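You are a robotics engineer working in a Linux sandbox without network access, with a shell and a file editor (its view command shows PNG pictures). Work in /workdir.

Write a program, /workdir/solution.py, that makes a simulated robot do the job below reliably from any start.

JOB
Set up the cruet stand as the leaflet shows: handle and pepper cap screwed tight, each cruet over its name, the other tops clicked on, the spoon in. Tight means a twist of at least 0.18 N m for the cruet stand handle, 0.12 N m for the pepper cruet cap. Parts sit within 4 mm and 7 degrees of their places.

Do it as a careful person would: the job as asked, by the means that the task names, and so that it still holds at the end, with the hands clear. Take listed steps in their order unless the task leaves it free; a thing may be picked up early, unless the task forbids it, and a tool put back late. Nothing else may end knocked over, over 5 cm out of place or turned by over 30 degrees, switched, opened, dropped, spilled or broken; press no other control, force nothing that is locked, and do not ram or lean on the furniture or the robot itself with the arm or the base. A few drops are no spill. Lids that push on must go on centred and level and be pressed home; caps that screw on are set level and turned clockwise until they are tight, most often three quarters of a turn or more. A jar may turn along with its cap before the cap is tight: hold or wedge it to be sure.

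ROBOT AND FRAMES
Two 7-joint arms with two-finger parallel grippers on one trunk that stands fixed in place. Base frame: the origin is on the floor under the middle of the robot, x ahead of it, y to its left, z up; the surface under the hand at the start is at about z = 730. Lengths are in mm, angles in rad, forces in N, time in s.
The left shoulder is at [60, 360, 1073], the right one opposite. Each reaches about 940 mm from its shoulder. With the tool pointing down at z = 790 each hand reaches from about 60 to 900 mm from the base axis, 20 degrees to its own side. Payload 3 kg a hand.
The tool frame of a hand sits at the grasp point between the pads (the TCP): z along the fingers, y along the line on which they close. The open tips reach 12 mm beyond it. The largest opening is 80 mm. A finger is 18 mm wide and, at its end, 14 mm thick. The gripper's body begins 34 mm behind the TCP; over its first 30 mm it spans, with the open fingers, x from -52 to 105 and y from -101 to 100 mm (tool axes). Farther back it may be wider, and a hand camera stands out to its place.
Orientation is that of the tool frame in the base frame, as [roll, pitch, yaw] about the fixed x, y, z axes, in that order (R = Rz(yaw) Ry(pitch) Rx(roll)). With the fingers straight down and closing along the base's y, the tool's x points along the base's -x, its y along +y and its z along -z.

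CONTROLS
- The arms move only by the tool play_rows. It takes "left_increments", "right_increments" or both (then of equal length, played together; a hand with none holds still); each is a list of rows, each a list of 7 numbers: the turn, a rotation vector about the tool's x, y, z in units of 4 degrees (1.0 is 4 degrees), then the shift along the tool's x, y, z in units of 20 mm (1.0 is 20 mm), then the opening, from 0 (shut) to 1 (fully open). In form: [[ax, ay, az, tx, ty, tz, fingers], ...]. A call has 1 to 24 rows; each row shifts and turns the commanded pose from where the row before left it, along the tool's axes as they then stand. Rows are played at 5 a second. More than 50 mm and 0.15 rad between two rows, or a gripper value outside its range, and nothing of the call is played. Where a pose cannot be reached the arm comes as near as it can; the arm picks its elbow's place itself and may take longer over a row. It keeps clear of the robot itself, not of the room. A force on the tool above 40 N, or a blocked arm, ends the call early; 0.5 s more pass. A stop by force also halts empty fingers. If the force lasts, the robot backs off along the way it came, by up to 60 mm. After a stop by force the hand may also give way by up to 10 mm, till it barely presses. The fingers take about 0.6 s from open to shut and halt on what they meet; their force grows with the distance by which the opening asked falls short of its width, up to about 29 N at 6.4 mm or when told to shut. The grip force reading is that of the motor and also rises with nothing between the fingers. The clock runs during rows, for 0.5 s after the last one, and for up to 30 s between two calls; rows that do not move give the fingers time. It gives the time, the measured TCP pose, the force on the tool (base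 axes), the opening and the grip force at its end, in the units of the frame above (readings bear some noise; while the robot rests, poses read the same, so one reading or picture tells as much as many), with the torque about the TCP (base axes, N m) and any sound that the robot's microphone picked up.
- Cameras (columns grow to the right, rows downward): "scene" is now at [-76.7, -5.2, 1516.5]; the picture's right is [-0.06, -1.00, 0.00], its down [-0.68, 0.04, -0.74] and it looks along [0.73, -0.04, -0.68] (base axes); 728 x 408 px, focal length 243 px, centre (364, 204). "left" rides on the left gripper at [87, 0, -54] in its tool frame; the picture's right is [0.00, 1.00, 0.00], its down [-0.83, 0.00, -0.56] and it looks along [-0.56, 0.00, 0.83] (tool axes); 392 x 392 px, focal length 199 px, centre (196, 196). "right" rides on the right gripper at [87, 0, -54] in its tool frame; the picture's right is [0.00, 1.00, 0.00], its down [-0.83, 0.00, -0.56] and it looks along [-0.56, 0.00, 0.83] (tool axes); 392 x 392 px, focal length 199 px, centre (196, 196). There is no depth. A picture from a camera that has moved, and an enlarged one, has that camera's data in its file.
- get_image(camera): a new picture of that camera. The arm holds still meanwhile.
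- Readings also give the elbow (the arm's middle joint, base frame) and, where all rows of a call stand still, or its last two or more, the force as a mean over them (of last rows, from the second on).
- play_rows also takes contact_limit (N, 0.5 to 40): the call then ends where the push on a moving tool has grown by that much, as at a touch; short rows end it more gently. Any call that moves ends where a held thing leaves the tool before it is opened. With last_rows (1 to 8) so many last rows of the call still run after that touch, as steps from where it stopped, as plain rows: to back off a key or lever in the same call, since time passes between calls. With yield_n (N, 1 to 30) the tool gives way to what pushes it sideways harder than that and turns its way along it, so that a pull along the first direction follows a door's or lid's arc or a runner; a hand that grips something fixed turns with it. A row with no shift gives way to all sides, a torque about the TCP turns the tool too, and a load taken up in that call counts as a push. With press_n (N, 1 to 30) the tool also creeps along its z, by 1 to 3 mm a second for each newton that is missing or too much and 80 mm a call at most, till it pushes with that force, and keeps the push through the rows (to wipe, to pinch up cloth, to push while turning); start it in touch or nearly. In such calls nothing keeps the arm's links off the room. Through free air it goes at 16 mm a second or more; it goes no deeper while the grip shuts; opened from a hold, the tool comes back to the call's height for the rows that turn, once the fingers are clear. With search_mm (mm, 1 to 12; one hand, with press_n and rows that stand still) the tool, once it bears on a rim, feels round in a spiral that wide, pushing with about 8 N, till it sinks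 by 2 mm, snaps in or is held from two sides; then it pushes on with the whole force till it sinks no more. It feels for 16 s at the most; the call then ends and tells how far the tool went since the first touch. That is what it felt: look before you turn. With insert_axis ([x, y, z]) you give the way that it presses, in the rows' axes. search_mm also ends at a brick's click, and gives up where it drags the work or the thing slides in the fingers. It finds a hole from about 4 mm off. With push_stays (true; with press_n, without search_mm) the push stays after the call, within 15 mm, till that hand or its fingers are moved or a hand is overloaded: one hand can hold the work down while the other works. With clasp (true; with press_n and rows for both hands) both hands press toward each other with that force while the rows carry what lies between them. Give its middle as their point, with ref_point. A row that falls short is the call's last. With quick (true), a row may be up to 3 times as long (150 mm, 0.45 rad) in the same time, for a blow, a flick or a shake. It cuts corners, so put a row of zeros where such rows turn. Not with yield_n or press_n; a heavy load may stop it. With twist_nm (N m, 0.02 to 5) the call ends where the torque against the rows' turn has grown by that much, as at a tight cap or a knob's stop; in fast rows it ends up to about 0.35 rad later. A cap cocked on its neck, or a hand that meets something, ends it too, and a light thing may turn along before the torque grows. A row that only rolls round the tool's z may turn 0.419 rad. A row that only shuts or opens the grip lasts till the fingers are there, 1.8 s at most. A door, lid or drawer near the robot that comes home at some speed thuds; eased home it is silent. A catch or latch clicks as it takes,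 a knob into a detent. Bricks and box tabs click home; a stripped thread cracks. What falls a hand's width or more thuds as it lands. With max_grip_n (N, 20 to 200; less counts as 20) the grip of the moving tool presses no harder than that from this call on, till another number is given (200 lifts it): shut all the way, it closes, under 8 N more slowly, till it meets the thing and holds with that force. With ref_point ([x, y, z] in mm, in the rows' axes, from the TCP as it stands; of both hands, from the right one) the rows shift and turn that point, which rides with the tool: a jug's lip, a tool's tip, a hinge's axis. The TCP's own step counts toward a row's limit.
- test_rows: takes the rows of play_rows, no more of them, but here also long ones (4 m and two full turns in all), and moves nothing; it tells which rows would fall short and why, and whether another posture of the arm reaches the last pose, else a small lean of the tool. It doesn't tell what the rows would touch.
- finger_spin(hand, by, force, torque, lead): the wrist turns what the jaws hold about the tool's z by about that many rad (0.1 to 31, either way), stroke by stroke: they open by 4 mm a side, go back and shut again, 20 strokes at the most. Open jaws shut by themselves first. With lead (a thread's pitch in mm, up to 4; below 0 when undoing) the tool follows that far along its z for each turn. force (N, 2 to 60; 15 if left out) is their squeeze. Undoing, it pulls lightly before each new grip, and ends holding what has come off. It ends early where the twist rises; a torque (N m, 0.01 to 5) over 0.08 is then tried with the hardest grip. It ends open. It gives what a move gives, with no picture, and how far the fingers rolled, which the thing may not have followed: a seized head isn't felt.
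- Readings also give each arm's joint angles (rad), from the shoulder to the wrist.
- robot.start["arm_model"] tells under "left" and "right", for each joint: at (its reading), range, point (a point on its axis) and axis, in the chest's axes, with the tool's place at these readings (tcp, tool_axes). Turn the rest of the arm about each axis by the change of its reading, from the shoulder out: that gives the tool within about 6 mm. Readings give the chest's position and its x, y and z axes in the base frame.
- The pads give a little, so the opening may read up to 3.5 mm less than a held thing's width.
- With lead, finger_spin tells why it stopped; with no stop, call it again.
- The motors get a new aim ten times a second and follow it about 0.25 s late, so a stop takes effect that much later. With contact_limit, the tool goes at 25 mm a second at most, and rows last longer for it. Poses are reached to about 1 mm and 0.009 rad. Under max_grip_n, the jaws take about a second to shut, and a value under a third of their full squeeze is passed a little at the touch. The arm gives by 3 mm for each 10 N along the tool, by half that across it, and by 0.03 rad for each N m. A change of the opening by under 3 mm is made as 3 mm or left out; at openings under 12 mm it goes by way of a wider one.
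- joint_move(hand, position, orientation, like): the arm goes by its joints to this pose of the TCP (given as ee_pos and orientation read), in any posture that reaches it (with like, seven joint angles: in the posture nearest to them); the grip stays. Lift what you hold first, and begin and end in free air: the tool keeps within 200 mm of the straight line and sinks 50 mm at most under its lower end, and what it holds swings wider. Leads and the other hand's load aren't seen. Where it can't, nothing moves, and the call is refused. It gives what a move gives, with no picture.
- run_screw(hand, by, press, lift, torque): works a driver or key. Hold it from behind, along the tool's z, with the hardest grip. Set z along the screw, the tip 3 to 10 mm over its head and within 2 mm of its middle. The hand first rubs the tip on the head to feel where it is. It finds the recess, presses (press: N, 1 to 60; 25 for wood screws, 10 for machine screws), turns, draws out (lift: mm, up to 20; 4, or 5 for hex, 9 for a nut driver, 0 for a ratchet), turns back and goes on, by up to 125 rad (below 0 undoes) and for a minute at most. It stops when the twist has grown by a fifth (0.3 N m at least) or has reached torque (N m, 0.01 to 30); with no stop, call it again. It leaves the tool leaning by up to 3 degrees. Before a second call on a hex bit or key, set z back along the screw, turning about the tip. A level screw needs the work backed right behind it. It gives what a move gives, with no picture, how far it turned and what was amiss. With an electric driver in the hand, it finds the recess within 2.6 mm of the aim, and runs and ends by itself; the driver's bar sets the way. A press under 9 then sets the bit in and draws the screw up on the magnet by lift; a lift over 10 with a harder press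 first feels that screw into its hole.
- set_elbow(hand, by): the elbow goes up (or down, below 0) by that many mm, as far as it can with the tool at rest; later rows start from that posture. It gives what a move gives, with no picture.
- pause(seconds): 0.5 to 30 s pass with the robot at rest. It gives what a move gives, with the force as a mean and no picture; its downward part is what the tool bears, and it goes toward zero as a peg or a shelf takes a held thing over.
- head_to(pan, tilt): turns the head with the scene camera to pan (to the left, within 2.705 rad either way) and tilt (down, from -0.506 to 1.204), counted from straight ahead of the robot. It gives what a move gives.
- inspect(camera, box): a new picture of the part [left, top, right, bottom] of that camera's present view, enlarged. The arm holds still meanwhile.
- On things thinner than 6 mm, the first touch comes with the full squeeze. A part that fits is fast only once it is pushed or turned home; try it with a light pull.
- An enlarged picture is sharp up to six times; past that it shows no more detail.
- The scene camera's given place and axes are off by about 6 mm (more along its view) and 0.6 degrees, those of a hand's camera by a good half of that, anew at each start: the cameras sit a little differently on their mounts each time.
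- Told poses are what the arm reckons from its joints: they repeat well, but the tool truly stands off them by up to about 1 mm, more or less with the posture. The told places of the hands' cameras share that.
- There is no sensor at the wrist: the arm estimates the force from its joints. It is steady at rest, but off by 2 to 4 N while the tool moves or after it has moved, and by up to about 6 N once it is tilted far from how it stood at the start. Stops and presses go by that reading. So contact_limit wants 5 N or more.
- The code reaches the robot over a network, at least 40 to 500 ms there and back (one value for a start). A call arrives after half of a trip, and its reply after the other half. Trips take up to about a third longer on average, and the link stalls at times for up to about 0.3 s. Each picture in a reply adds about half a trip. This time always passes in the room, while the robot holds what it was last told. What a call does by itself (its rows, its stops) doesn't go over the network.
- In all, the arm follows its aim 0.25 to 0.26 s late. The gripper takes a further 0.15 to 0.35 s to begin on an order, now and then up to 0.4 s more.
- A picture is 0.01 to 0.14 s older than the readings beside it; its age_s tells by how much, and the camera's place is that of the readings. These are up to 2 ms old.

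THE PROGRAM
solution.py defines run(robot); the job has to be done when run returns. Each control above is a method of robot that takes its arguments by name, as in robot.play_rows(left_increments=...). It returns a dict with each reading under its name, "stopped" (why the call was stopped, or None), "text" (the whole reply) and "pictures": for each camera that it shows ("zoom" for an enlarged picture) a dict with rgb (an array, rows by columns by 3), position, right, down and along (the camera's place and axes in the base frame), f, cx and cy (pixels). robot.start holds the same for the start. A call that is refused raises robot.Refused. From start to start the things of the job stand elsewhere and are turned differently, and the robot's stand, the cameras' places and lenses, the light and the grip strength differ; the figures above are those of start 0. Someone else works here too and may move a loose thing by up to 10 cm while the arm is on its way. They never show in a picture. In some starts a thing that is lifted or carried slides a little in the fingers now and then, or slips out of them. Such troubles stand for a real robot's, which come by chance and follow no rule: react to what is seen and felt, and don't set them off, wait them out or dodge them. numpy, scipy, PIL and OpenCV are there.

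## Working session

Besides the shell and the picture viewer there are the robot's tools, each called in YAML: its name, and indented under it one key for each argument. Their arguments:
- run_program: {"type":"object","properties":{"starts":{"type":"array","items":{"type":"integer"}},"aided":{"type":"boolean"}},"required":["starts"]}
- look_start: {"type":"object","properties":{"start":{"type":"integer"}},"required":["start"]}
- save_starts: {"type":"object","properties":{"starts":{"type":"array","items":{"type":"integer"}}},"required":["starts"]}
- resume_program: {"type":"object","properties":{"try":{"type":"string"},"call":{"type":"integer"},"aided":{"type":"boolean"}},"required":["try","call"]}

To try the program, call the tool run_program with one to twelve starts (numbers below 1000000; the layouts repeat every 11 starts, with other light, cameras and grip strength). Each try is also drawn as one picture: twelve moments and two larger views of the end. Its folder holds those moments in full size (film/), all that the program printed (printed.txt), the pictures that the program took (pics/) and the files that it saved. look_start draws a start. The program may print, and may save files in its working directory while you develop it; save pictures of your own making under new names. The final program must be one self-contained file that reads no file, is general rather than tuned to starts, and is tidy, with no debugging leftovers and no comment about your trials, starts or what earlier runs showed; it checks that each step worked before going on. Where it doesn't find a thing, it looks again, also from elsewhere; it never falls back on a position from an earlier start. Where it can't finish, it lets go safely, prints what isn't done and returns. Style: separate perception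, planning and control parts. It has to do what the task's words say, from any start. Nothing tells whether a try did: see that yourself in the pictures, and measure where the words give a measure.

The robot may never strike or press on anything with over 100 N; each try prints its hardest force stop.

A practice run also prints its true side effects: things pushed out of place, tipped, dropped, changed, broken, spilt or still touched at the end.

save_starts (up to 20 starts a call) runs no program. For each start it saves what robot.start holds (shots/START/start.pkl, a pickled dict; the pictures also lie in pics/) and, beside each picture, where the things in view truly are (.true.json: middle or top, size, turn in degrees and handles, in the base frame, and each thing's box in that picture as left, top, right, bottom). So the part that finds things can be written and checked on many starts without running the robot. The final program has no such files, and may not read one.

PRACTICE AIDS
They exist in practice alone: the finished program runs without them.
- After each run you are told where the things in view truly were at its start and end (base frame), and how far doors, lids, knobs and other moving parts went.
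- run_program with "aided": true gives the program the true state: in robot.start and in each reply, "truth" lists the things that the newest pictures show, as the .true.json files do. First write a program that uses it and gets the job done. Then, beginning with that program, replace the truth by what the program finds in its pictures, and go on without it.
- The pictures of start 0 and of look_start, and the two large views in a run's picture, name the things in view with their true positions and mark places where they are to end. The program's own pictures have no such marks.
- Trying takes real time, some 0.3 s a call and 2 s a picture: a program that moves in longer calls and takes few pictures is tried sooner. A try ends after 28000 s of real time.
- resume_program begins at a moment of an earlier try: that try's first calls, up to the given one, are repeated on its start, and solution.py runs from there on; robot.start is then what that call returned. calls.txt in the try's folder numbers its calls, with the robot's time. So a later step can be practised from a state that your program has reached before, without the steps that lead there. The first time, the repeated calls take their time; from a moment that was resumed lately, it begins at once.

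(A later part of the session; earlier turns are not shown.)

View /workdir/tmp/a.png

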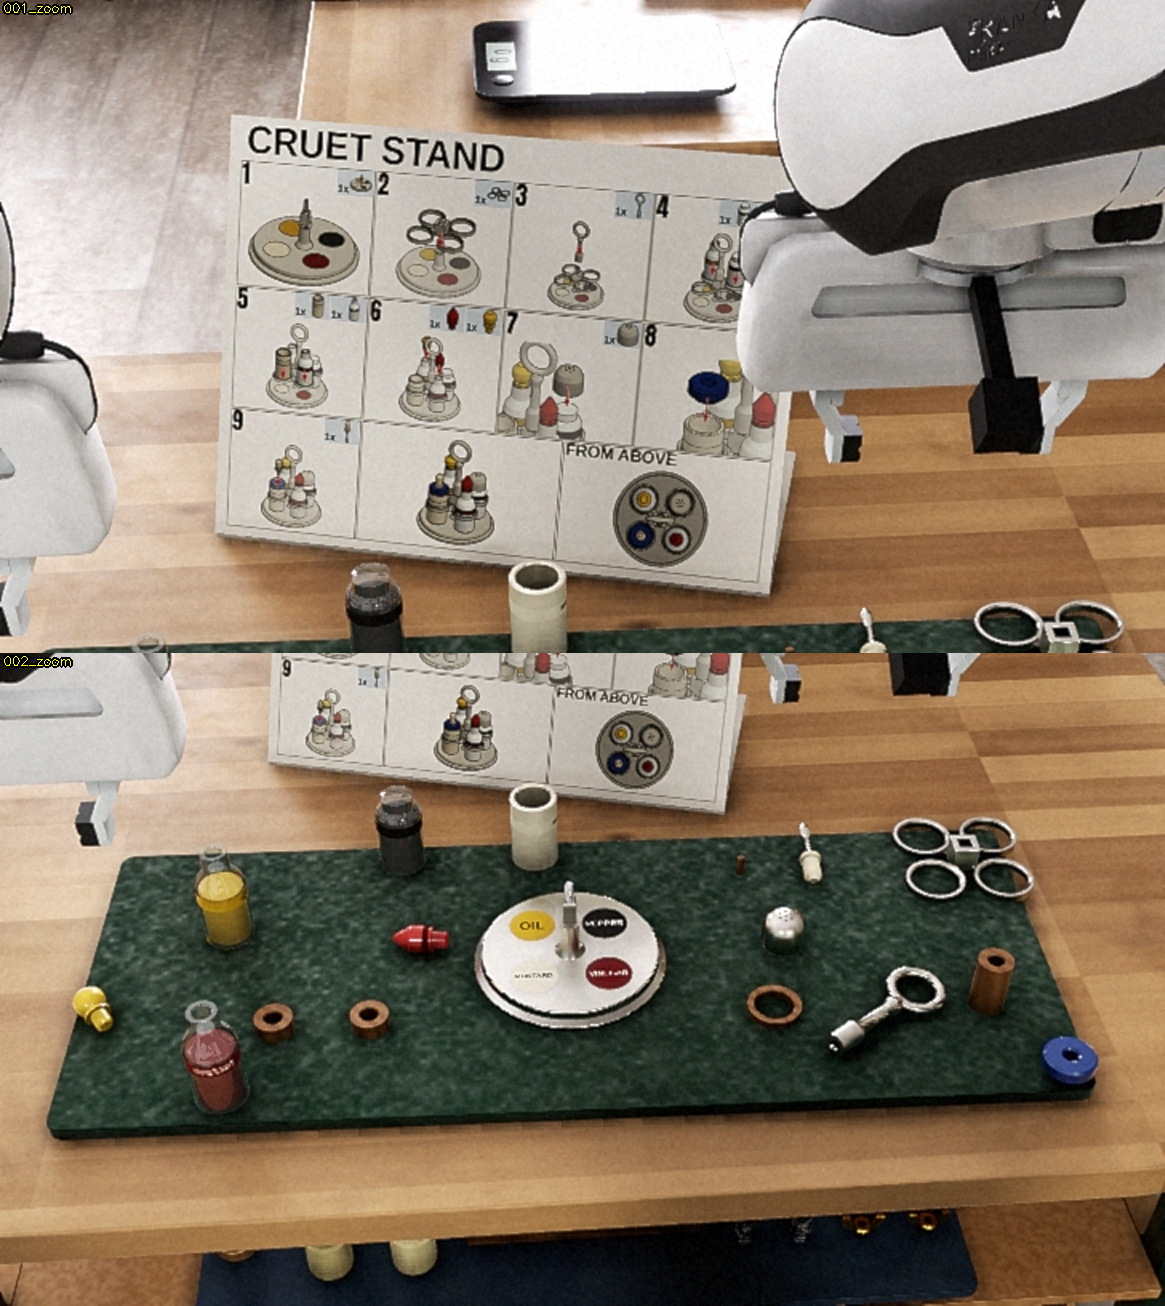

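View /workdir/tmp/b.png

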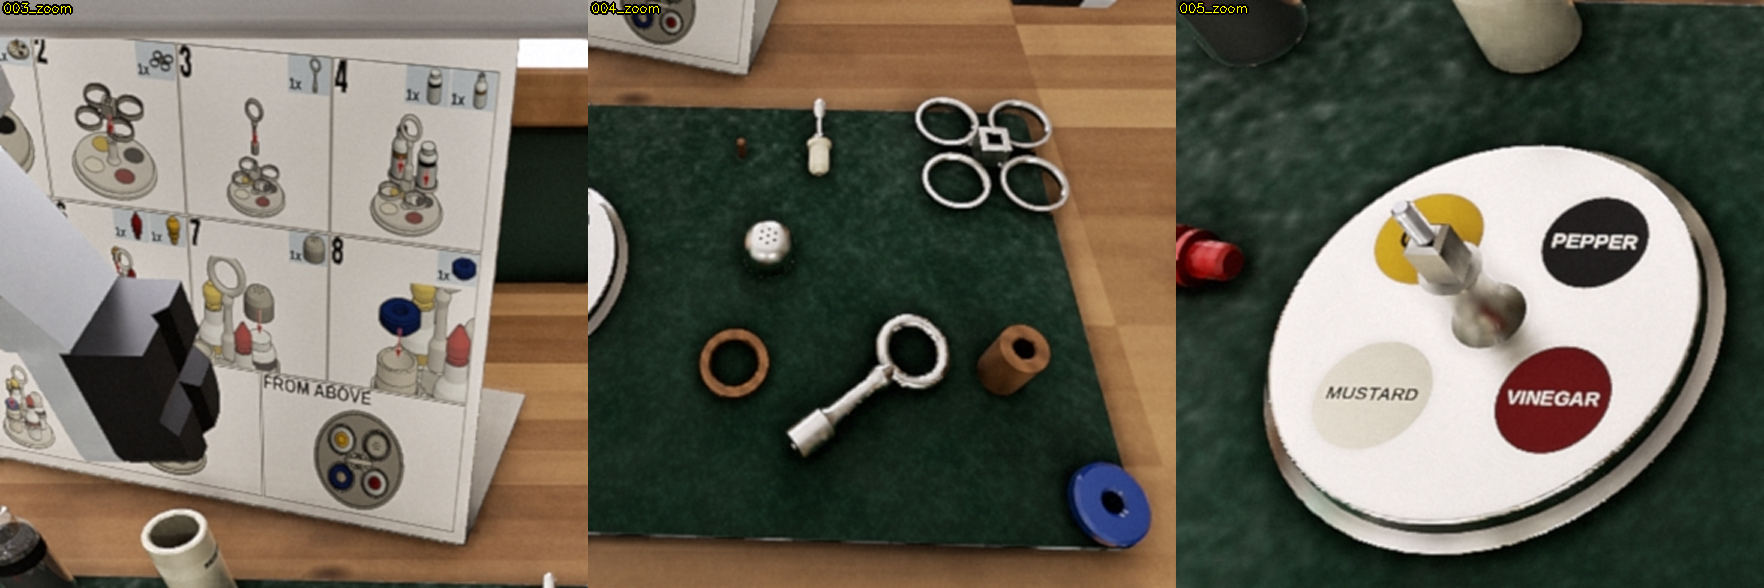

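```bash
cd /workdir; cat > solution.py <<'EOF'
import numpy as np
from scipy.spatial.transform import Rotation as Rot

def proj(p, X):
    d = np.asarray(X,float)-p["position"]
    return np.array([p["cx"]+p["f"]*d@p["right"]/(d@p["along"]), p["cy"]+p["f"]*d@p["down"]/(d@p["along"])])

def run(robot):
    s = robot.start
    for h,sg in (("left",1),("right",-1)):
        robot.joint_move(hand=h, position=[450, sg*520, 1120], orientation=[np.pi,0,np.pi])
    r = robot.head_to(pan=0, tilt=0.75)
    r = robot.get_image(camera="scene")
    p = r["pictures"]["scene"]
    c = proj(p,[740,20,750])
    robot.inspect(camera="scene", box=[c[0]-130, c[1]-80, c[0]+130, c[1]+60])
    t = [t for t in s["truth"] if t["name"]=="cruet stand base"][0] if isinstance(s["truth"],list) else None
    c = proj(p,np.array(t["centre"])+[280,0,100])
    robot.inspect(camera="scene", box=[c[0]-65, c[1]-36, c[0]+65, c[1]+36])
    print(s["truth"])
EOF
```

```text
(no output)
```

run_program:
  starts: [0,1,2,3,4,5,6,7,8,9,10]
  aided: true

```text
start 0: the program ran to its end; ended at 7 s after 6 calls; force stops 0; side effects: none; picture: runs/004_start0/film.png
truly, at the start (base frame, mm): cruet stand base middle [741.0, -47.0, 782.0], turned -91.0 degrees; cruet ring frame middle [839.0, -381.0, 752.0], turned 88.0 degrees; oil cruet middle [793.0, 218.0, 784.0], turned -1.0 degrees; vinegar cruet middle [622.0, 205.0, 784.0], turned -77.0 degrees; pepper cruet middle [873.0, 84.0, 777.0], turned 131.0 degrees; mustard cruet middle [870.0, -26.0, 774.0], turned 7.0 degrees; mustard spoon middle [851.0, -253.0, 751.0], turned -92.0 degrees; cruet stand handle middle [665.0, -277.0, 749.0], turned 36.0 degrees; oil stopper middle [705.0, 306.0, 752.0], turned 164.0 degrees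; vinegar stopper middle [765.0, 67.0, 752.0], turned -2.0 degrees; pepper cruet cap middle [753.0, -216.0, 755.0], turned 173.0 degrees; mustard cruet lid middle [603.0, -395.0, 750.0], turned -141.0 degrees; green baize board middle [741.0, -47.0, 758.0], turned -91.0 degrees
truly, at the end (base frame, mm): cruet stand base middle [741.0, -47.0, 782.0], turned -91.0 degrees; cruet ring frame middle [839.0, -381.0, 752.0], turned 88.0 degrees; oil cruet middle [793.0, 218.0, 784.0], turned -1.0 degrees; vinegar cruet middle [622.0, 205.0, 784.0], turned -77.0 degrees; pepper cruet middle [873.0, 84.0, 777.0], turned 131.0 degrees; mustard cruet middle [870.0, -26.0, 774.0], turned 7.0 degrees; mustard spoon middle [851.0, -253.0, 751.0], turned -92.0 degrees; cruet stand handle middle [665.0, -277.0, 749.0], turned 36.0 degrees; oil stopper middle [705.0, 306.0, 752.0], turned 164.0 degrees; vinegar stopper middle [765.0, 67.0, 752.0], turned -2.0 degrees; pepper cruet cap middle [753.0, -216.0, 755.0], turned 173.0 degrees; mustard cruet lid middle [603.0, -395.0, 750.0], turned -141.0 degrees
[{'name': 'cruet stand base', 'centre': [741.0, -47.0, 782.0], 'size': [148.0, 148.0, 80.0], 'yaw': -91.0, 'tilt': 0, 'foot_top_z': [742.0, 822.0]}, {'name': 'cruet ring frame', 'centre': [839.0, -381.0, 752.0], 'size': [104.0, 104.0, 21.0], 'yaw': 88.0, 'tilt': 0, 'foot_top_z': [742.0, 763.0]}, {'name': 'oil cruet', 'centre': [793.0, 218.0, 784.0], 'size': [38.0, 38.0, 84.0], 'yaw': -1.0, 'tilt': 0, 'foot_top_z': [742.0, 826.0]}, {'name': 'vinegar cruet', 'centre': [622.0, 205.0, 784.0], 'size': [38.0, 38.0, 84.0], 'yaw': -77.0, 'tilt': 0, 'foot_top_z': [742.0, 826.0]}, {'name': 'pepper cruet', 'centre': [873.0, 84.0, 777.0], 'size': [38.0, 38.0, 70.0], 'yaw': 131.0, 'tilt':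 0, 'foot_top_z': [742.0, 812.0]}, {'name': 'mustard cruet', 'centre': [870.0, -26.0, 774.0], 'size': [38.0, 38.0, 64.0], 'yaw': 7.0, 'tilt': 0, 'foot_top_z': [742.0, 806.0]}, {'name': 'mustard spoon', 'centre': [851.0, -253.0, 751.0], 'size': [17.0, 17.0, 68.0], 'yaw': -92.0, 'tilt': 95, 'foot_top_z': [739.0, 764.0]}, {'name': 'cruet stand handle', 'centre': [665.0, -277.0, 749.0], 'size': [48.0, 18.0, 115.0], 'yaw': 36.0, 'tilt': 92, 'foot_top_z': [735.0, 763.0]}, {'name': 'oil stopper', 'centre': [705.0, 306.0, 752.0], 'size': [23.0, 23.0, 37.0], 'yaw': 164.0, 'tilt': 82, 'foot_top_z': [737.0, 768.0]}, {'name': 'vinegar stopper', 'centre': [765.0, 67.0, 752.0], 'size': [21.0, 21.0, 43.0], 'yaw': -2.0, 'tilt': 91, 'foot_top_z': [740.0, 765.0]}, {'name': 'pepper cruet cap', 'centre': [753.0, -216.0, 755.0], 'size': [34.0, 34.0, 26.0], 'yaw': 173.0, 'tilt': 0, 'foot_top_z': [742.0, 768.0]}, {'name': 'mustard cruet lid', 'centre': [603.0, -395.0, 750.0], 'size': [38.0, 38.0, 16.0], 'yaw': -141.0, 'tilt': 0, 'foot_top_z': [742.0, 758.0]}, {'name': 'green baize board', 'centre': [741.0, -47.0, 758.0], 'size': [740.0, 300.0, 56.0], 'yaw': -91.0, 'tilt': 0, 'foot_top_z': [730.0, 786.0]}]

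start 1: the program ran to its end; ended at 6 s after 6 calls; force stops 0; side effects: none; picture: runs/004_start1/film.png
truly, at the start (base frame, mm): cruet stand base middle [758.0, 14.0, 782.0], turned -87.0 degrees; cruet ring frame middle [876.0, -281.0, 752.0], turned -63.0 degrees; oil cruet middle [683.0, 438.0, 747.0], turned 9.0 degrees; vinegar cruet middle [754.0, 251.0, 784.0], turned 121.0 degrees; pepper cruet middle [878.0, -8.0, 777.0], turned -109.0 degrees; mustard cruet middle [886.0, 91.0, 774.0], turned 139.0 degrees; mustard spoon middle [766.0, -240.0, 751.0], turned -153.0 degrees; cruet stand handle middle [805.0, -170.0, 749.0], turned -13.0 degrees; oil stopper middle [630.0, 352.0, 752.0], turned 63.0 degrees; vinegar stopper middle [700.0, 136.0, 752.0], turned 90.0 degrees; pepper cruet cap middle [660.0, -314.0, 755.0], turned 96.0 degrees; mustard cruet lid middle [638.0, -153.0, 750.0], turned 84.0 degrees; green baize board middle [758.0, 14.0, 758.0], turned -87.0 degrees
truly, at the end (base frame, mm): cruet stand base middle [758.0, 14.0, 782.0], turned -87.0 degrees; cruet ring frame middle [876.0, -281.0, 752.0], turned -63.0 degrees; oil cruet middle [683.0, 438.0, 747.0], turned 9.0 degrees; vinegar cruet middle [754.0, 251.0, 784.0], turned 121.0 degrees; pepper cruet middle [878.0, -8.0, 777.0], turned -109.0 degrees; mustard cruet middle [886.0, 91.0, 774.0], turned 139.0 degrees; mustard spoon middle [766.0, -240.0, 751.0], turned -153.0 degrees; cruet stand handle middle [805.0, -170.0, 749.0], turned -13.0 degrees; oil stopper middle [630.0, 352.0, 752.0], turned 63.0 degrees; vinegar stopper middle [700.0, 136.0, 752.0], turned 90.0 degrees; pepper cruet cap middle [660.0, -314.0, 755.0], turned 96.0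 degrees; mustard cruet lid middle [638.0, -153.0, 750.0], turned 84.0 degrees
[{'name': 'cruet stand base', 'centre': [758.0, 14.0, 782.0], 'size': [148.0, 148.0, 80.0], 'yaw': -87.0, 'tilt': 0, 'foot_top_z': [742.0, 822.0]}, {'name': 'cruet ring frame', 'centre': [876.0, -281.0, 752.0], 'size': [104.0, 104.0, 21.0], 'yaw': -63.0, 'tilt': 0, 'foot_top_z': [742.0, 763.0]}, {'name': 'oil cruet', 'centre': [683.0, 438.0, 747.0], 'size': [38.0, 38.0, 84.0], 'yaw': 9.0, 'tilt': 92, 'foot_top_z': [720.0, 774.0]}, {'name': 'vinegar cruet', 'centre': [754.0, 251.0, 784.0], 'size': [38.0, 38.0, 84.0], 'yaw': 121.0, 'tilt': 0, 'foot_top_z': [742.0, 826.0]}, {'name': 'pepper cruet', 'centre': [878.0, -8.0, 777.0], 'size': [38.0, 38.0, 70.0], 'yaw': -109.0, 'tilt': 0, 'foot_top_z': [742.0, 812.0]}, {'name': 'mustard cruet', 'centre': [886.0, 91.0, 774.0], 'size': [38.0, 38.0, 64.0], 'yaw': 139.0, 'tilt': 0, 'foot_top_z': [742.0, 806.0]}, {'name': 'mustard spoon', 'centre': [766.0, -240.0, 751.0], 'size': [17.0, 17.0, 68.0], 'yaw': -153.0, 'tilt': 95, 'foot_top_z': [739.0, 764.0]}, {'name': 'cruet stand handle', 'centre': [805.0, -170.0, 749.0], 'size': [48.0, 18.0, 115.0], 'yaw': -13.0, 'tilt': 92, 'foot_top_z': [735.0, 763.0]}, {'name': 'oil stopper', 'centre': [630.0, 352.0, 752.0], 'size': [23.0, 23.0, 37.0], 'yaw': 63.0, 'tilt': 82, 'foot_top_z': [737.0, 768.0]}, {'name': 'vinegar stopper', 'centre': [700.0, 136.0, 752.0], 'size': [21.0, 21.0, 43.0], 'yaw': 90.0, 'tilt': 91, 'foot_top_z': [741.0, 764.0]}, {'name': 'pepper cruet cap', 'centre': [660.0, -314.0, 755.0], 'size': [34.0, 34.0, 26.0], 'yaw': 96.0, 'tilt': 0, 'foot_top_z': [742.0, 768.0]}, {'name': 'mustard cruet lid', 'centre': [638.0, -153.0, 750.0], 'size': [38.0, 38.0, 16.0], 'yaw': 84.0, 'tilt': 0, 'foot_top_z': [742.0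, 758.0]}, {'name': 'green baize board', 'centre': [758.0, 14.0, 758.0], 'size': [740.0, 300.0, 56.0], 'yaw': -87.0, 'tilt': 0, 'foot_top_z': [730.0, 786.0]}]

start 2: the program ran to its end; ended at 6 s after 6 calls; force stops 0; side effects: none; picture: runs/004_start2/film.png
truly, at the start (base frame, mm): cruet stand base middle [725.0, 91.0, 782.0], turned -90.0 degrees; cruet ring frame middle [783.0, -241.0, 752.0], turned -143.0 degrees; oil cruet middle [844.0, 43.0, 784.0], turned 103.0 degrees; vinegar cruet middle [735.0, 331.0, 784.0], turned 99.0 degrees; pepper cruet middle [783.0, 421.0, 777.0], turned -152.0 degrees; mustard cruet middle [916.0, 256.0, 755.0], turned 85.0 degrees; mustard spoon middle [625.0, -69.0, 751.0], turned 53.0 degrees; cruet stand handle middle [677.0, -177.0, 749.0], turned 95.0 degrees; oil stopper middle [610.0, 251.0, 752.0], turned 103.0 degrees; vinegar stopper middle [767.0, 191.0, 752.0], turned 171.0 degrees; pepper cruet cap middle [698.0, -96.0, 755.0], turned -156.0 degrees; mustard cruet lid middle [882.0, -68.0, 746.0], turned -102.0 degrees; green baize board middle [725.0, 91.0, 758.0], turned -90.0 degrees
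truly, at the end (base frame, mm): cruet stand base middle [725.0, 91.0, 782.0], turned -90.0 degrees; cruet ring frame middle [783.0, -241.0, 752.0], turned -143.0 degrees; oil cruet middle [844.0, 43.0, 784.0], turned 103.0 degrees; vinegar cruet middle [735.0, 331.0, 784.0], turned 99.0 degrees; pepper cruet middle [783.0, 421.0, 777.0], turned -152.0 degrees; mustard cruet middle [916.0, 256.0, 755.0], turned 85.0 degrees; mustard spoon middle [625.0, -69.0, 751.0], turned 53.0 degrees; cruet stand handle middle [677.0, -177.0, 749.0], turned 95.0 degrees; oil stopper middle [610.0, 251.0, 752.0], turned 103.0 degrees; vinegar stopper middle [767.0, 191.0, 752.0], turned 171.0 degrees; pepper cruet cap middle [698.0, -96.0, 755.0], turned -156.0 degrees; mustard cruet lid middle [882.0, -68.0, 746.0], turned -102.0 degrees
[{'name': 'cruet stand base', 'centre': [725.0, 91.0, 782.0], 'size': [148.0, 148.0, 80.0], 'yaw': -90.0, 'tilt': 0, 'foot_top_z': [742.0, 822.0]}, {'name': 'cruet ring frame', 'centre': [783.0, -241.0, 752.0], 'size': [104.0, 104.0, 21.0], 'yaw': -143.0, 'tilt': 0, 'foot_top_z': [742.0, 763.0]}, {'name': 'oil cruet', 'centre': [844.0, 43.0, 784.0], 'size': [38.0, 38.0, 84.0], 'yaw': 103.0, 'tilt': 0, 'foot_top_z': [742.0, 826.0]}, {'name': 'vinegar cruet', 'centre': [735.0, 331.0, 784.0], 'size': [38.0, 38.0, 84.0], 'yaw': 99.0, 'tilt': 0, 'foot_top_z': [742.0, 826.0]}, {'name': 'pepper cruet', 'centre': [783.0, 421.0, 777.0], 'size': [38.0, 38.0, 70.0], 'yaw': -152.0, 'tilt': 0, 'foot_top_z': [742.0, 812.0]}, {'name': 'mustard cruet', 'centre': [916.0, 256.0, 755.0], 'size': [38.0, 38.0, 64.0], 'yaw': 85.0, 'tilt': 78, 'foot_top_z': [723.0, 786.0]}, {'name': 'mustard spoon', 'centre': [625.0, -69.0, 751.0], 'size': [17.0, 17.0, 68.0], 'yaw': 53.0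, 'tilt': 95, 'foot_top_z': [739.0, 764.0]}, {'name': 'cruet stand handle', 'centre': [677.0, -177.0, 749.0], 'size': [48.0, 18.0, 115.0], 'yaw': 95.0, 'tilt': 92, 'foot_top_z': [735.0, 763.0]}, {'name': 'oil stopper', 'centre': [610.0, 251.0, 752.0], 'size': [23.0, 23.0, 37.0], 'yaw': 103.0, 'tilt': 82, 'foot_top_z': [737.0, 768.0]}, {'name': 'vinegar stopper', 'centre': [767.0, 191.0, 752.0], 'size': [21.0, 21.0, 43.0], 'yaw': 171.0, 'tilt': 91, 'foot_top_z': [740.0, 765.0]}, {'name': 'pepper cruet cap', 'centre': [698.0, -96.0, 755.0], 'size': [34.0, 34.0, 26.0], 'yaw': -156.0, 'tilt': 0, 'foot_top_z': [742.0, 768.0]}, {'name': 'mustard cruet lid', 'centre': [882.0, -68.0, 746.0], 'size': [38.0, 38.0, 16.0], 'yaw': -102.0, 'tilt': 54, 'foot_top_z': [722.0, 771.0]}, {'name': 'green baize board', 'centre': [725.0, 91.0, 758.0], 'size': [740.0, 300.0, 56.0], 'yaw': -90.0, 'tilt': 0, 'foot_top_z': [730.0, 786.0]}]

start 3: the program ran to its end; ended at 7 s after 6 calls; force stops 0; side effects: none; picture: runs/004_start3/film.png
truly, at the start (base frame, mm): cruet stand base middle [745.0, 40.0, 782.0], turned -90.0 degrees; cruet ring frame middle [838.0, -301.0, 752.0], turned -107.0 degrees; oil cruet middle [763.0, 271.0, 784.0], turned 169.0 degrees; vinegar cruet middle [659.0, 330.0, 784.0], turned -105.0 degrees; pepper cruet middle [850.0, 394.0, 777.0], turned -144.0 degrees; mustard cruet middle [789.0, 341.0, 774.0], turned -179.0 degrees; mustard spoon middle [779.0, -145.0, 751.0], turned -63.0 degrees; cruet stand handle middle [901.0, -158.0, 745.0], turned 133.0 degrees; oil stopper middle [636.0, 104.0, 752.0], turned -135.0 degrees; vinegar stopper middle [701.0, 165.0, 752.0], turned -25.0 degrees; pepper cruet cap middle [719.0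, -201.0, 755.0], turned 6.0 degrees; mustard cruet lid middle [718.0, -296.0, 750.0], turned 123.0 degrees; green baize board middle [745.0, 40.0, 758.0], turned -90.0 degrees
truly, at the end (base frame, mm): cruet stand base middle [745.0, 40.0, 782.0], turned -90.0 degrees; cruet ring frame middle [838.0, -301.0, 752.0], turned -107.0 degrees; oil cruet middle [763.0, 271.0, 784.0], turned 169.0 degrees; vinegar cruet middle [659.0, 330.0, 784.0], turned -105.0 degrees; pepper cruet middle [850.0, 394.0, 777.0], turned -144.0 degrees; mustard cruet middle [789.0, 341.0, 774.0], turned -179.0 degrees; mustard spoon middle [779.0, -145.0, 751.0], turned -63.0 degrees; cruet stand handle middle [901.0, -158.0, 745.0], turned 133.0 degrees; oil stopper middle [636.0, 104.0, 752.0], turned -135.0 degrees; vinegar stopper middle [701.0, 165.0, 752.0], turned -25.0 degrees; pepper cruet cap middle [719.0, -201.0, 755.0], turned 6.0 degrees; mustard cruet lid middle [718.0, -296.0, 750.0], turned 123.0 degrees
[{'name': 'cruet stand base', 'centre': [745.0, 40.0, 782.0], 'size': [148.0, 148.0, 80.0], 'yaw': -90.0, 'tilt': 0, 'foot_top_z': [742.0, 822.0]}, {'name': 'cruet ring frame', 'centre': [838.0, -301.0, 752.0], 'size': [104.0, 104.0, 21.0], 'yaw': -107.0, 'tilt': 0, 'foot_top_z': [742.0, 763.0]}, {'name': 'oil cruet', 'centre': [763.0, 271.0, 784.0], 'size': [38.0, 38.0, 84.0], 'yaw': 169.0, 'tilt': 0, 'foot_top_z': [742.0, 826.0]}, {'name': 'vinegar cruet', 'centre': [659.0, 330.0, 784.0], 'size': [38.0, 38.0, 84.0], 'yaw': -105.0, 'tilt': 0, 'foot_top_z': [742.0, 826.0]}, {'name': 'pepper cruet', 'centre': [850.0, 394.0, 777.0], 'size': [38.0, 38.0, 70.0], 'yaw': -144.0, 'tilt': 0, 'foot_top_z': [742.0, 812.0]}, {'name': 'mustard cruet', 'centre': [789.0, 341.0, 774.0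], 'size': [38.0, 38.0, 64.0], 'yaw': -179.0, 'tilt': 0, 'foot_top_z': [742.0, 806.0]}, {'name': 'mustard spoon', 'centre': [779.0, -145.0, 751.0], 'size': [17.0, 17.0, 68.0], 'yaw': -63.0, 'tilt': 95, 'foot_top_z': [739.0, 764.0]}, {'name': 'cruet stand handle', 'centre': [901.0, -158.0, 745.0], 'size': [48.0, 18.0, 115.0], 'yaw': 133.0, 'tilt': 102, 'foot_top_z': [722.0, 768.0]}, {'name': 'oil stopper', 'centre': [636.0, 104.0, 752.0], 'size': [23.0, 23.0, 37.0], 'yaw': -135.0, 'tilt': 82, 'foot_top_z': [737.0, 768.0]}, {'name': 'vinegar stopper', 'centre': [701.0, 165.0, 752.0], 'size': [21.0, 21.0, 43.0], 'yaw': -25.0, 'tilt': 91, 'foot_top_z': [740.0, 765.0]}, {'name': 'pepper cruet cap', 'centre': [719.0, -201.0, 755.0], 'size': [34.0, 34.0, 26.0], 'yaw': 6.0, 'tilt': 0, 'foot_top_z': [742.0, 768.0]}, {'name': 'mustard cruet lid', 'centre': [718.0, -296.0, 750.0], 'size': [38.0, 38.0, 16.0], 'yaw': 123.0, 'tilt': 0, 'foot_top_z': [742.0, 758.0]}, {'name': 'green baize board', 'centre': [745.0, 40.0, 758.0], 'size': [740.0, 300.0, 56.0], 'yaw': -90.0, 'tilt': 0, 'foot_top_z': [730.0, 786.0]}]

start 4: the program ran to its end; ended at 6 s after 6 calls; force stops 0; side effects: none; picture: runs/004_start4/film.png
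truly, at the start (base frame, mm): cruet stand base middle [745.0, 40.0, 782.0], turned -90.0 degrees; cruet ring frame middle [816.0, -262.0, 752.0], turned 103.0 degrees; oil cruet middle [953.0, 232.0, 754.0], turned 96.0 degrees; vinegar cruet middle [682.0, 349.0, 784.0], turned 145.0 degrees; pepper cruet middle [780.0, 463.0, 749.0], turned -180.0 degrees; mustard cruet middle [797.0, 233.0, 774.0], turned 47.0 degrees; mustard spoon middle [621.0, -177.0, 751.0], turned 74.0 degrees; cruet stand handle middle [870.0, -158.0, 749.0], turned 50.0 degrees; oil stopper middle [622.0, 340.0, 752.0], turned 64.0 degrees; vinegar stopper middle [789.0, 175.0, 752.0], turned 51.0 degrees; pepper cruet cap middle [702.0, -302.0, 755.0], turned 164.0 degrees; mustard cruet lid middle [756.0, -146.0, 750.0], turned 144.0 degrees; green baize board middle [745.0, 40.0, 758.0], turned -90.0 degrees
truly, at the end (base frame, mm): cruet stand base middle [745.0, 40.0, 782.0], turned -90.0 degrees; cruet ring frame middle [816.0, -262.0, 752.0], turned 103.0 degrees; oil cruet middle [953.0, 232.0, 754.0], turned 96.0 degrees; vinegar cruet middle [682.0, 349.0, 784.0], turned 145.0 degrees; pepper cruet middle [780.0, 463.0, 749.0], turned -180.0 degrees; mustard cruet middle [797.0, 233.0, 774.0], turned 47.0 degrees; mustard spoon middle [621.0, -177.0, 751.0], turned 74.0 degrees; cruet stand handle middle [870.0, -158.0, 749.0], turned 50.0 degrees; oil stopper middle [622.0, 340.0, 752.0], turned 64.0 degrees; vinegar stopper middle [789.0, 175.0, 752.0], turned 51.0 degrees; pepper cruet cap middle [702.0, -302.0, 755.0], turned 164.0 degrees; mustard cruet lid middle [756.0, -146.0, 750.0], turned 144.0 degrees
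[{'name': 'cruet stand base', 'centre': [745.0, 40.0, 782.0], 'size': [148.0, 148.0, 80.0], 'yaw': -90.0, 'tilt': 0, 'foot_top_z': [742.0, 822.0]}, {'name': 'cruet ring frame', 'centre': [816.0, -262.0, 752.0], 'size': [104.0, 104.0, 21.0], 'yaw': 103.0, 'tilt': 0, 'foot_top_z': [742.0, 763.0]}, {'name': 'oil cruet', 'centre': [953.0, 232.0, 754.0], 'size': [38.0, 38.0, 84.0], 'yaw': 96.0, 'tilt': 83, 'foot_top_z': [722.0, 786.0]}, {'name': 'vinegar cruet', 'centre': [682.0, 349.0, 784.0], 'size': [38.0, 38.0, 84.0], 'yaw': 145.0, 'tilt': 0, 'foot_top_z': [742.0, 826.0]}, {'name': 'pepper cruet', 'centre': [780.0, 463.0, 749.0], 'size': [38.0, 38.0, 70.0], 'yaw': -180.0, 'tilt': 90, 'foot_top_z': [722.0, 776.0]}, {'name': 'mustard cruet', 'centre': [797.0, 233.0, 774.0], 'size': [38.0, 38.0, 64.0], 'yaw': 47.0, 'tilt': 0, 'foot_top_z': [742.0, 806.0]}, {'name': 'mustard spoon', 'centre': [621.0, -177.0, 751.0], 'size': [17.0, 17.0, 68.0], 'yaw': 74.0, 'tilt': 95, 'foot_top_z': [739.0, 764.0]}, {'name': 'cruet stand handle', 'centre': [870.0, -158.0, 749.0], 'size': [48.0, 18.0, 115.0], 'yaw': 50.0, 'tilt': 92, 'foot_top_z': [734.0, 764.0]}, {'name': 'oil stopper', 'centre': [622.0, 340.0, 752.0], 'size': [23.0, 23.0, 37.0], 'yaw': 64.0, 'tilt': 82, 'foot_top_z': [737.0, 768.0]}, {'name': 'vinegar stopper', 'centre': [789.0, 175.0, 752.0], 'size': [21.0, 21.0, 43.0], 'yaw': 51.0, 'tilt': 91, 'foot_top_z': [740.0, 765.0]}, {'name': 'pepper cruet cap', 'centre': [702.0, -302.0, 755.0], 'size': [34.0, 34.0, 26.0], 'yaw': 164.0, 'tilt': 0, 'foot_top_z': [742.0, 768.0]}, {'name': 'mustard cruet lid', 'centre': [756.0, -146.0, 750.0], 'size': [38.0, 38.0, 16.0], 'yaw': 144.0, 'tilt': 0, 'foot_top_z': [742.0, 758.0]}, {'name': 'green baize board', 'centre': [745.0, 40.0, 758.0],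 'size': [740.0, 300.0, 56.0], 'yaw': -90.0, 'tilt': 0, 'foot_top_z': [730.0, 786.0]}]

start 5: the program ran to its end; ended at 6 s after 6 calls; force stops 0; side effects: none; picture: runs/004_start5/film.png
truly, at the start (base frame, mm): cruet stand base middle [736.0, 112.0, 782.0], turned -89.0 degrees; cruet ring frame middle [851.0, -201.0, 752.0], turned 49.0 degrees; oil cruet middle [849.0, 112.0, 784.0], turned -95.0 degrees; vinegar cruet middle [664.0, 443.0, 784.0], turned 152.0 degrees; pepper cruet middle [875.0, 393.0, 777.0], turned -122.0 degrees; mustard cruet middle [852.0, 240.0, 774.0], turned -42.0 degrees; mustard spoon middle [726.0, -219.0, 751.0], turned -131.0 degrees; cruet stand handle middle [643.0, -57.0, 749.0], turned 7.0 degrees; oil stopper middle [613.0, 178.0, 752.0], turned -160.0 degrees; vinegar stopper middle [738.0, 219.0, 752.0], turned 2.0 degrees; pepper cruet cap middle [632.0, -174.0, 755.0], turned 50.0 degrees; mustard cruet lid middle [774.0, -34.0, 750.0], turned 54.0 degrees; green baize board middle [736.0, 112.0, 758.0], turned -89.0 degrees
truly, at the end (base frame, mm): cruet stand base middle [736.0, 112.0, 782.0], turned -89.0 degrees; cruet ring frame middle [851.0, -201.0, 752.0], turned 49.0 degrees; oil cruet middle [849.0, 112.0, 784.0], turned -95.0 degrees; vinegar cruet middle [664.0, 443.0, 784.0], turned 152.0 degrees; pepper cruet middle [875.0, 393.0, 777.0], turned -122.0 degrees; mustard cruet middle [852.0, 240.0, 774.0], turned -42.0 degrees; mustard spoon middle [726.0, -219.0, 751.0], turned -131.0 degrees; cruet stand handle middle [643.0, -57.0, 749.0], turned 7.0 degrees; oil stopper middle [613.0, 178.0, 752.0], turned -160.0 degrees; vinegar stopper middle [738.0, 219.0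, 752.0], turned 2.0 degrees; pepper cruet cap middle [632.0, -174.0, 755.0], turned 50.0 degrees; mustard cruet lid middle [774.0, -34.0, 750.0], turned 54.0 degrees
[{'name': 'cruet stand base', 'centre': [736.0, 112.0, 782.0], 'size': [148.0, 148.0, 80.0], 'yaw': -89.0, 'tilt': 0, 'foot_top_z': [742.0, 822.0]}, {'name': 'cruet ring frame', 'centre': [851.0, -201.0, 752.0], 'size': [104.0, 104.0, 21.0], 'yaw': 49.0, 'tilt': 0, 'foot_top_z': [742.0, 763.0]}, {'name': 'oil cruet', 'centre': [849.0, 112.0, 784.0], 'size': [38.0, 38.0, 84.0], 'yaw': -95.0, 'tilt': 0, 'foot_top_z': [742.0, 826.0]}, {'name': 'vinegar cruet', 'centre': [664.0, 443.0, 784.0], 'size': [38.0, 38.0, 84.0], 'yaw': 152.0, 'tilt': 0, 'foot_top_z': [742.0, 826.0]}, {'name': 'pepper cruet', 'centre': [875.0, 393.0, 777.0], 'size': [38.0, 38.0, 70.0], 'yaw': -122.0, 'tilt': 0, 'foot_top_z': [742.0, 812.0]}, {'name': 'mustard cruet', 'centre': [852.0, 240.0, 774.0], 'size': [38.0, 38.0, 64.0], 'yaw': -42.0, 'tilt': 0, 'foot_top_z': [742.0, 806.0]}, {'name': 'mustard spoon', 'centre': [726.0, -219.0, 751.0], 'size': [17.0, 17.0, 68.0], 'yaw': -131.0, 'tilt': 95, 'foot_top_z': [739.0, 764.0]}, {'name': 'cruet stand handle', 'centre': [643.0, -57.0, 749.0], 'size': [48.0, 18.0, 115.0], 'yaw': 7.0, 'tilt': 92, 'foot_top_z': [735.0, 763.0]}, {'name': 'oil stopper', 'centre': [613.0, 178.0, 752.0], 'size': [23.0, 23.0, 37.0], 'yaw': -160.0, 'tilt': 82, 'foot_top_z': [737.0, 768.0]}, {'name': 'vinegar stopper', 'centre': [738.0, 219.0, 752.0], 'size': [21.0, 21.0, 43.0], 'yaw': 2.0, 'tilt': 91, 'foot_top_z': [740.0, 765.0]}, {'name': 'pepper cruet cap', 'centre': [632.0, -174.0, 755.0], 'size': [34.0, 34.0, 26.0], 'yaw': 50.0, 'tilt': 0, 'foot_top_z': [742.0, 768.0]}, {'name': 'mustard cruet lid', 'centre': [774.0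, -34.0, 750.0], 'size': [38.0, 38.0, 16.0], 'yaw': 54.0, 'tilt': 0, 'foot_top_z': [742.0, 758.0]}, {'name': 'green baize board', 'centre': [736.0, 112.0, 758.0], 'size': [740.0, 300.0, 56.0], 'yaw': -89.0, 'tilt': 0, 'foot_top_z': [730.0, 786.0]}]

start 6: the program ran to its end; ended at 5 s after 6 calls; force stops 0; side effects: none; picture: runs/004_start6/film.png
truly, at the start (base frame, mm): cruet stand base middle [745.0, 40.0, 782.0], turned -90.0 degrees; cruet ring frame middle [863.0, -224.0, 752.0], turned 160.0 degrees; oil cruet middle [796.0, 218.0, 784.0], turned -117.0 degrees; vinegar cruet middle [647.0, 344.0, 784.0], turned 23.0 degrees; pepper cruet middle [821.0, 473.0, 748.0], turned -3.0 degrees; mustard cruet middle [882.0, 240.0, 774.0], turned 25.0 degrees; mustard spoon middle [747.0, -134.0, 756.0], turned 143.0 degrees; cruet stand handle middle [761.0, -128.0, 749.0], turned 92.0 degrees; oil stopper middle [637.0, 178.0, 752.0], turned 84.0 degrees; vinegar stopper middle [715.0, 162.0, 752.0], turned 29.0 degrees; pepper cruet cap middle [715.0, -221.0, 755.0], turned 51.0 degrees; mustard cruet lid middle [624.0, -150.0, 750.0], turned -78.0 degrees; green baize board middle [745.0, 40.0, 758.0], turned -90.0 degrees
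truly, at the end (base frame, mm): cruet stand base middle [745.0, 40.0, 782.0], turned -90.0 degrees; cruet ring frame middle [863.0, -224.0, 752.0], turned 160.0 degrees; oil cruet middle [796.0, 218.0, 784.0], turned -117.0 degrees; vinegar cruet middle [647.0, 344.0, 784.0], turned 23.0 degrees; pepper cruet middle [821.0, 473.0, 748.0], turned -3.0 degrees; mustard cruet middle [882.0, 240.0, 774.0], turned 25.0 degrees; mustard spoon middle [747.0, -134.0, 756.0], turned 143.0 degrees; cruet stand handle middle [761.0, -128.0, 749.0], turned 92.0 degrees; oil stopper middle [637.0, 178.0, 752.0], turned 84.0 degrees; vinegar stopper middle [715.0, 162.0, 752.0], turned 29.0 degrees; pepper cruet cap middle [715.0, -221.0, 755.0], turned 51.0 degrees; mustard cruet lid middle [624.0, -150.0, 750.0], turned -78.0 degrees
[{'name': 'cruet stand base', 'centre': [745.0, 40.0, 782.0], 'size': [148.0, 148.0, 80.0], 'yaw': -90.0, 'tilt': 0, 'foot_top_z': [742.0, 822.0]}, {'name': 'cruet ring frame', 'centre': [863.0, -224.0, 752.0], 'size': [104.0, 104.0, 21.0], 'yaw': 160.0, 'tilt': 0, 'foot_top_z': [742.0, 763.0]}, {'name': 'oil cruet', 'centre': [796.0, 218.0, 784.0], 'size': [38.0, 38.0, 84.0], 'yaw': -117.0, 'tilt': 0, 'foot_top_z': [742.0, 826.0]}, {'name': 'vinegar cruet', 'centre': [647.0, 344.0, 784.0], 'size': [38.0, 38.0, 84.0], 'yaw': 23.0, 'tilt': 0, 'foot_top_z': [742.0, 826.0]}, {'name': 'pepper cruet', 'centre': [821.0, 473.0, 748.0], 'size': [38.0, 38.0, 70.0], 'yaw': -3.0, 'tilt': 91, 'foot_top_z': [721.0, 776.0]}, {'name': 'mustard cruet', 'centre': [882.0, 240.0, 774.0], 'size': [38.0, 38.0, 64.0], 'yaw': 25.0, 'tilt': 0, 'foot_top_z': [742.0, 806.0]}, {'name': 'mustard spoon', 'centre': [747.0, -134.0, 756.0], 'size': [17.0, 17.0, 68.0], 'yaw': 143.0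, 'tilt': 103, 'foot_top_z': [739.0, 772.0]}, {'name': 'cruet stand handle', 'centre': [761.0, -128.0, 749.0], 'size': [48.0, 18.0, 115.0], 'yaw': 92.0, 'tilt': 92, 'foot_top_z': [735.0, 763.0]}, {'name': 'oil stopper', 'centre': [637.0, 178.0, 752.0], 'size': [23.0, 23.0, 37.0], 'yaw': 84.0, 'tilt': 82, 'foot_top_z': [737.0, 768.0]}, {'name': 'vinegar stopper', 'centre': [715.0, 162.0, 752.0], 'size': [21.0, 21.0, 43.0], 'yaw': 29.0, 'tilt': 91, 'foot_top_z': [740.0, 765.0]}, {'name': 'pepper cruet cap', 'centre': [715.0, -221.0, 755.0], 'size': [34.0, 34.0, 26.0], 'yaw': 51.0, 'tilt': 0, 'foot_top_z': [742.0, 768.0]}, {'name': 'mustard cruet lid', 'centre': [624.0, -150.0, 750.0], 'size': [38.0, 38.0, 16.0], 'yaw': -78.0, 'tilt': 0, 'foot_top_z': [742.0, 758.0]}, {'name': 'green baize board', 'centre': [745.0, 40.0, 758.0], 'size': [740.0, 300.0, 56.0], 'yaw': -90.0, 'tilt': 0, 'foot_top_z': [730.0, 786.0]}]

start 7: the program ran to its end; ended at 8 s after 6 calls; force stops 0; side effects: none; picture: runs/004_start7/film.png
truly, at the start (base frame, mm): cruet stand base middle [745.0, 40.0, 782.0], turned -90.0 degrees; cruet ring frame middle [871.0, -182.0, 752.0], turned -95.0 degrees; oil cruet middle [872.0, 253.0, 784.0], turned 96.0 degrees; vinegar cruet middle [746.0, 315.0, 784.0], turned -170.0 degrees; pepper cruet middle [795.0, 234.0, 777.0], turned 60.0 degrees; mustard cruet middle [890.0, 96.0, 774.0], turned -70.0 degrees; mustard spoon middle [632.0, -273.0, 751.0], turned -107.0 degrees; cruet stand handle middle [614.0, -200.0, 749.0], turned -92.0 degrees; oil stopper middle [629.0, -2.0, 752.0], turned -21.0 degrees; vinegar stopper middle [714.0, 192.0, 752.0], turned -1.0 degrees; pepper cruet cap middle [720.0, -305.0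, 755.0], turned 131.0 degrees; mustard cruet lid middle [686.0, -226.0, 750.0], turned -138.0 degrees; green baize board middle [745.0, 40.0, 758.0], turned -90.0 degrees
truly, at the end (base frame, mm): cruet stand base middle [745.0, 40.0, 782.0], turned -90.0 degrees; cruet ring frame middle [871.0, -182.0, 752.0], turned -95.0 degrees; oil cruet middle [872.0, 253.0, 784.0], turned 96.0 degrees; vinegar cruet middle [746.0, 315.0, 784.0], turned -170.0 degrees; pepper cruet middle [795.0, 234.0, 777.0], turned 60.0 degrees; mustard cruet middle [890.0, 96.0, 774.0], turned -70.0 degrees; mustard spoon middle [632.0, -273.0, 751.0], turned -107.0 degrees; cruet stand handle middle [614.0, -200.0, 749.0], turned -92.0 degrees; oil stopper middle [629.0, -2.0, 752.0], turned -21.0 degrees; vinegar stopper middle [714.0, 192.0, 752.0], turned -1.0 degrees; pepper cruet cap middle [720.0, -305.0, 755.0], turned 131.0 degrees; mustard cruet lid middle [686.0, -226.0, 750.0], turned -138.0 degrees
[{'name': 'cruet stand base', 'centre': [745.0, 40.0, 782.0], 'size': [148.0, 148.0, 80.0], 'yaw': -90.0, 'tilt': 0, 'foot_top_z': [742.0, 822.0]}, {'name': 'cruet ring frame', 'centre': [871.0, -182.0, 752.0], 'size': [104.0, 104.0, 21.0], 'yaw': -95.0, 'tilt': 0, 'foot_top_z': [742.0, 763.0]}, {'name': 'oil cruet', 'centre': [872.0, 253.0, 784.0], 'size': [38.0, 38.0, 84.0], 'yaw': 96.0, 'tilt': 0, 'foot_top_z': [742.0, 826.0]}, {'name': 'vinegar cruet', 'centre': [746.0, 315.0, 784.0], 'size': [38.0, 38.0, 84.0], 'yaw': -170.0, 'tilt': 0, 'foot_top_z': [742.0, 826.0]}, {'name': 'pepper cruet', 'centre': [795.0, 234.0, 777.0], 'size': [38.0, 38.0, 70.0], 'yaw': 60.0, 'tilt': 0, 'foot_top_z': [742.0, 812.0]}, {'name': 'mustard cruet', 'centre': [890.0, 96.0, 774.0], 'size': [38.0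, 38.0, 64.0], 'yaw': -70.0, 'tilt': 0, 'foot_top_z': [742.0, 806.0]}, {'name': 'mustard spoon', 'centre': [632.0, -273.0, 751.0], 'size': [17.0, 17.0, 68.0], 'yaw': -107.0, 'tilt': 95, 'foot_top_z': [739.0, 764.0]}, {'name': 'cruet stand handle', 'centre': [614.0, -200.0, 749.0], 'size': [48.0, 18.0, 115.0], 'yaw': -92.0, 'tilt': 92, 'foot_top_z': [734.0, 764.0]}, {'name': 'oil stopper', 'centre': [629.0, -2.0, 752.0], 'size': [23.0, 23.0, 37.0], 'yaw': -21.0, 'tilt': 82, 'foot_top_z': [737.0, 768.0]}, {'name': 'vinegar stopper', 'centre': [714.0, 192.0, 752.0], 'size': [21.0, 21.0, 43.0], 'yaw': -1.0, 'tilt': 91, 'foot_top_z': [740.0, 765.0]}, {'name': 'pepper cruet cap', 'centre': [720.0, -305.0, 755.0], 'size': [34.0, 34.0, 26.0], 'yaw': 131.0, 'tilt': 0, 'foot_top_z': [742.0, 768.0]}, {'name': 'mustard cruet lid', 'centre': [686.0, -226.0, 750.0], 'size': [38.0, 38.0, 16.0], 'yaw': -138.0, 'tilt': 0, 'foot_top_z': [742.0, 758.0]}, {'name': 'green baize board', 'centre': [745.0, 40.0, 758.0], 'size': [740.0, 300.0, 56.0], 'yaw': -90.0, 'tilt': 0, 'foot_top_z': [730.0, 786.0]}]

start 8: the program ran to its end; ended at 7 s after 6 calls; force stops 0; side effects: none; picture: runs/004_start8/film.png
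truly, at the start (base frame, mm): cruet stand base middle [745.0, 40.0, 782.0], turned -90.0 degrees; cruet ring frame middle [785.0, -186.0, 752.0], turned 174.0 degrees; oil cruet middle [798.0, 400.0, 784.0], turned 116.0 degrees; vinegar cruet middle [543.0, 227.0, 747.0], turned -95.0 degrees; pepper cruet middle [884.0, 44.0, 777.0], turned 126.0 degrees; mustard cruet middle [880.0, 380.0, 774.0], turned 82.0 degrees; mustard spoon middle [674.0, -162.0, 751.0], turned -155.0 degrees; cruet stand handle middle [617.0, -270.0, 749.0], turned 150.0 degrees; oil stopper middle [731.0, 363.0, 752.0], turned -85.0 degrees; vinegar stopper middle [716.0, 197.0, 752.0], turned 9.0 degrees; pepper cruet cap middle [738.0, -315.0, 755.0], turned -105.0 degrees; mustard cruet lid middle [626.0, -128.0, 750.0], turned 78.0 degrees; green baize board middle [745.0, 40.0, 758.0], turned -90.0 degrees
truly, at the end (base frame, mm): cruet stand base middle [745.0, 40.0, 782.0], turned -90.0 degrees; cruet ring frame middle [785.0, -186.0, 752.0], turned 174.0 degrees; oil cruet middle [798.0, 400.0, 784.0], turned 116.0 degrees; vinegar cruet middle [543.0, 227.0, 747.0], turned -95.0 degrees; pepper cruet middle [884.0, 44.0, 777.0], turned 126.0 degrees; mustard cruet middle [880.0, 380.0, 774.0], turned 82.0 degrees; mustard spoon middle [674.0, -162.0, 751.0], turned -155.0 degrees; cruet stand handle middle [617.0, -270.0, 749.0], turned 150.0 degrees; oil stopper middle [731.0, 363.0, 752.0], turned -85.0 degrees; vinegar stopper middle [716.0, 197.0, 752.0], turned 9.0 degrees; pepper cruet cap middle [738.0, -315.0, 755.0], turned -105.0 degrees; mustard cruet lid middle [626.0, -128.0, 750.0], turned 78.0 degrees
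[{'name': 'cruet stand base', 'centre': [745.0, 40.0, 782.0], 'size': [148.0, 148.0, 80.0], 'yaw': -90.0, 'tilt': 0, 'foot_top_z': [742.0, 822.0]}, {'name': 'cruet ring frame', 'centre': [785.0, -186.0, 752.0], 'size': [104.0, 104.0, 21.0], 'yaw': 174.0, 'tilt': 0, 'foot_top_z': [742.0, 763.0]}, {'name': 'oil cruet', 'centre': [798.0, 400.0, 784.0], 'size': [38.0, 38.0, 84.0], 'yaw': 116.0, 'tilt': 0, 'foot_top_z': [742.0, 826.0]}, {'name': 'vinegar cruet', 'centre': [543.0, 227.0, 747.0], 'size': [38.0, 38.0, 84.0], 'yaw': -95.0, 'tilt': 92, 'foot_top_z': [720.0, 774.0]}, {'name': 'pepper cruet', 'centre': [884.0, 44.0, 777.0], 'size': [38.0, 38.0, 70.0], 'yaw': 126.0, 'tilt': 0, 'foot_top_z': [742.0, 812.0]}, {'name': 'mustard cruet', 'centre': [880.0, 380.0, 774.0], 'size': [38.0, 38.0, 64.0], 'yaw': 82.0, 'tilt': 0, 'foot_top_z': [742.0, 806.0]}, {'name': 'mustard spoon', 'centre': [674.0, -162.0, 751.0], 'size': [17.0, 17.0, 68.0], 'yaw': -155.0, 'tilt': 95, 'foot_top_z': [739.0, 764.0]}, {'name': 'cruet stand handle', 'centre': [617.0, -270.0, 749.0], 'size': [48.0, 18.0, 115.0], 'yaw': 150.0, 'tilt': 92, 'foot_top_z': [735.0, 763.0]}, {'name': 'oil stopper', 'centre': [731.0, 363.0, 752.0], 'size': [23.0, 23.0, 37.0], 'yaw': -85.0, 'tilt': 82, 'foot_top_z': [737.0, 768.0]}, {'name': 'vinegar stopper', 'centre': [716.0, 197.0, 752.0], 'size': [21.0, 21.0, 43.0], 'yaw': 9.0, 'tilt': 91, 'foot_top_z': [740.0, 765.0]}, {'name': 'pepper cruet cap', 'centre': [738.0, -315.0, 755.0], 'size': [34.0, 34.0, 26.0], 'yaw': -105.0, 'tilt': 0, 'foot_top_z': [742.0, 768.0]}, {'name': 'mustard cruet lid', 'centre': [626.0, -128.0, 750.0], 'size': [38.0, 38.0, 16.0], 'yaw': 78.0, 'tilt': 0, 'foot_top_z': [742.0, 758.0]}, {'name': 'green baize board', 'centre': [745.0, 40.0, 758.0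], 'size': [740.0, 300.0, 56.0], 'yaw': -90.0, 'tilt': 0, 'foot_top_z': [730.0, 786.0]}]

start 9: the program ran to its end; ended at 6 s after 6 calls; force stops 0; side effects: none; picture: runs/004_start9/film.png
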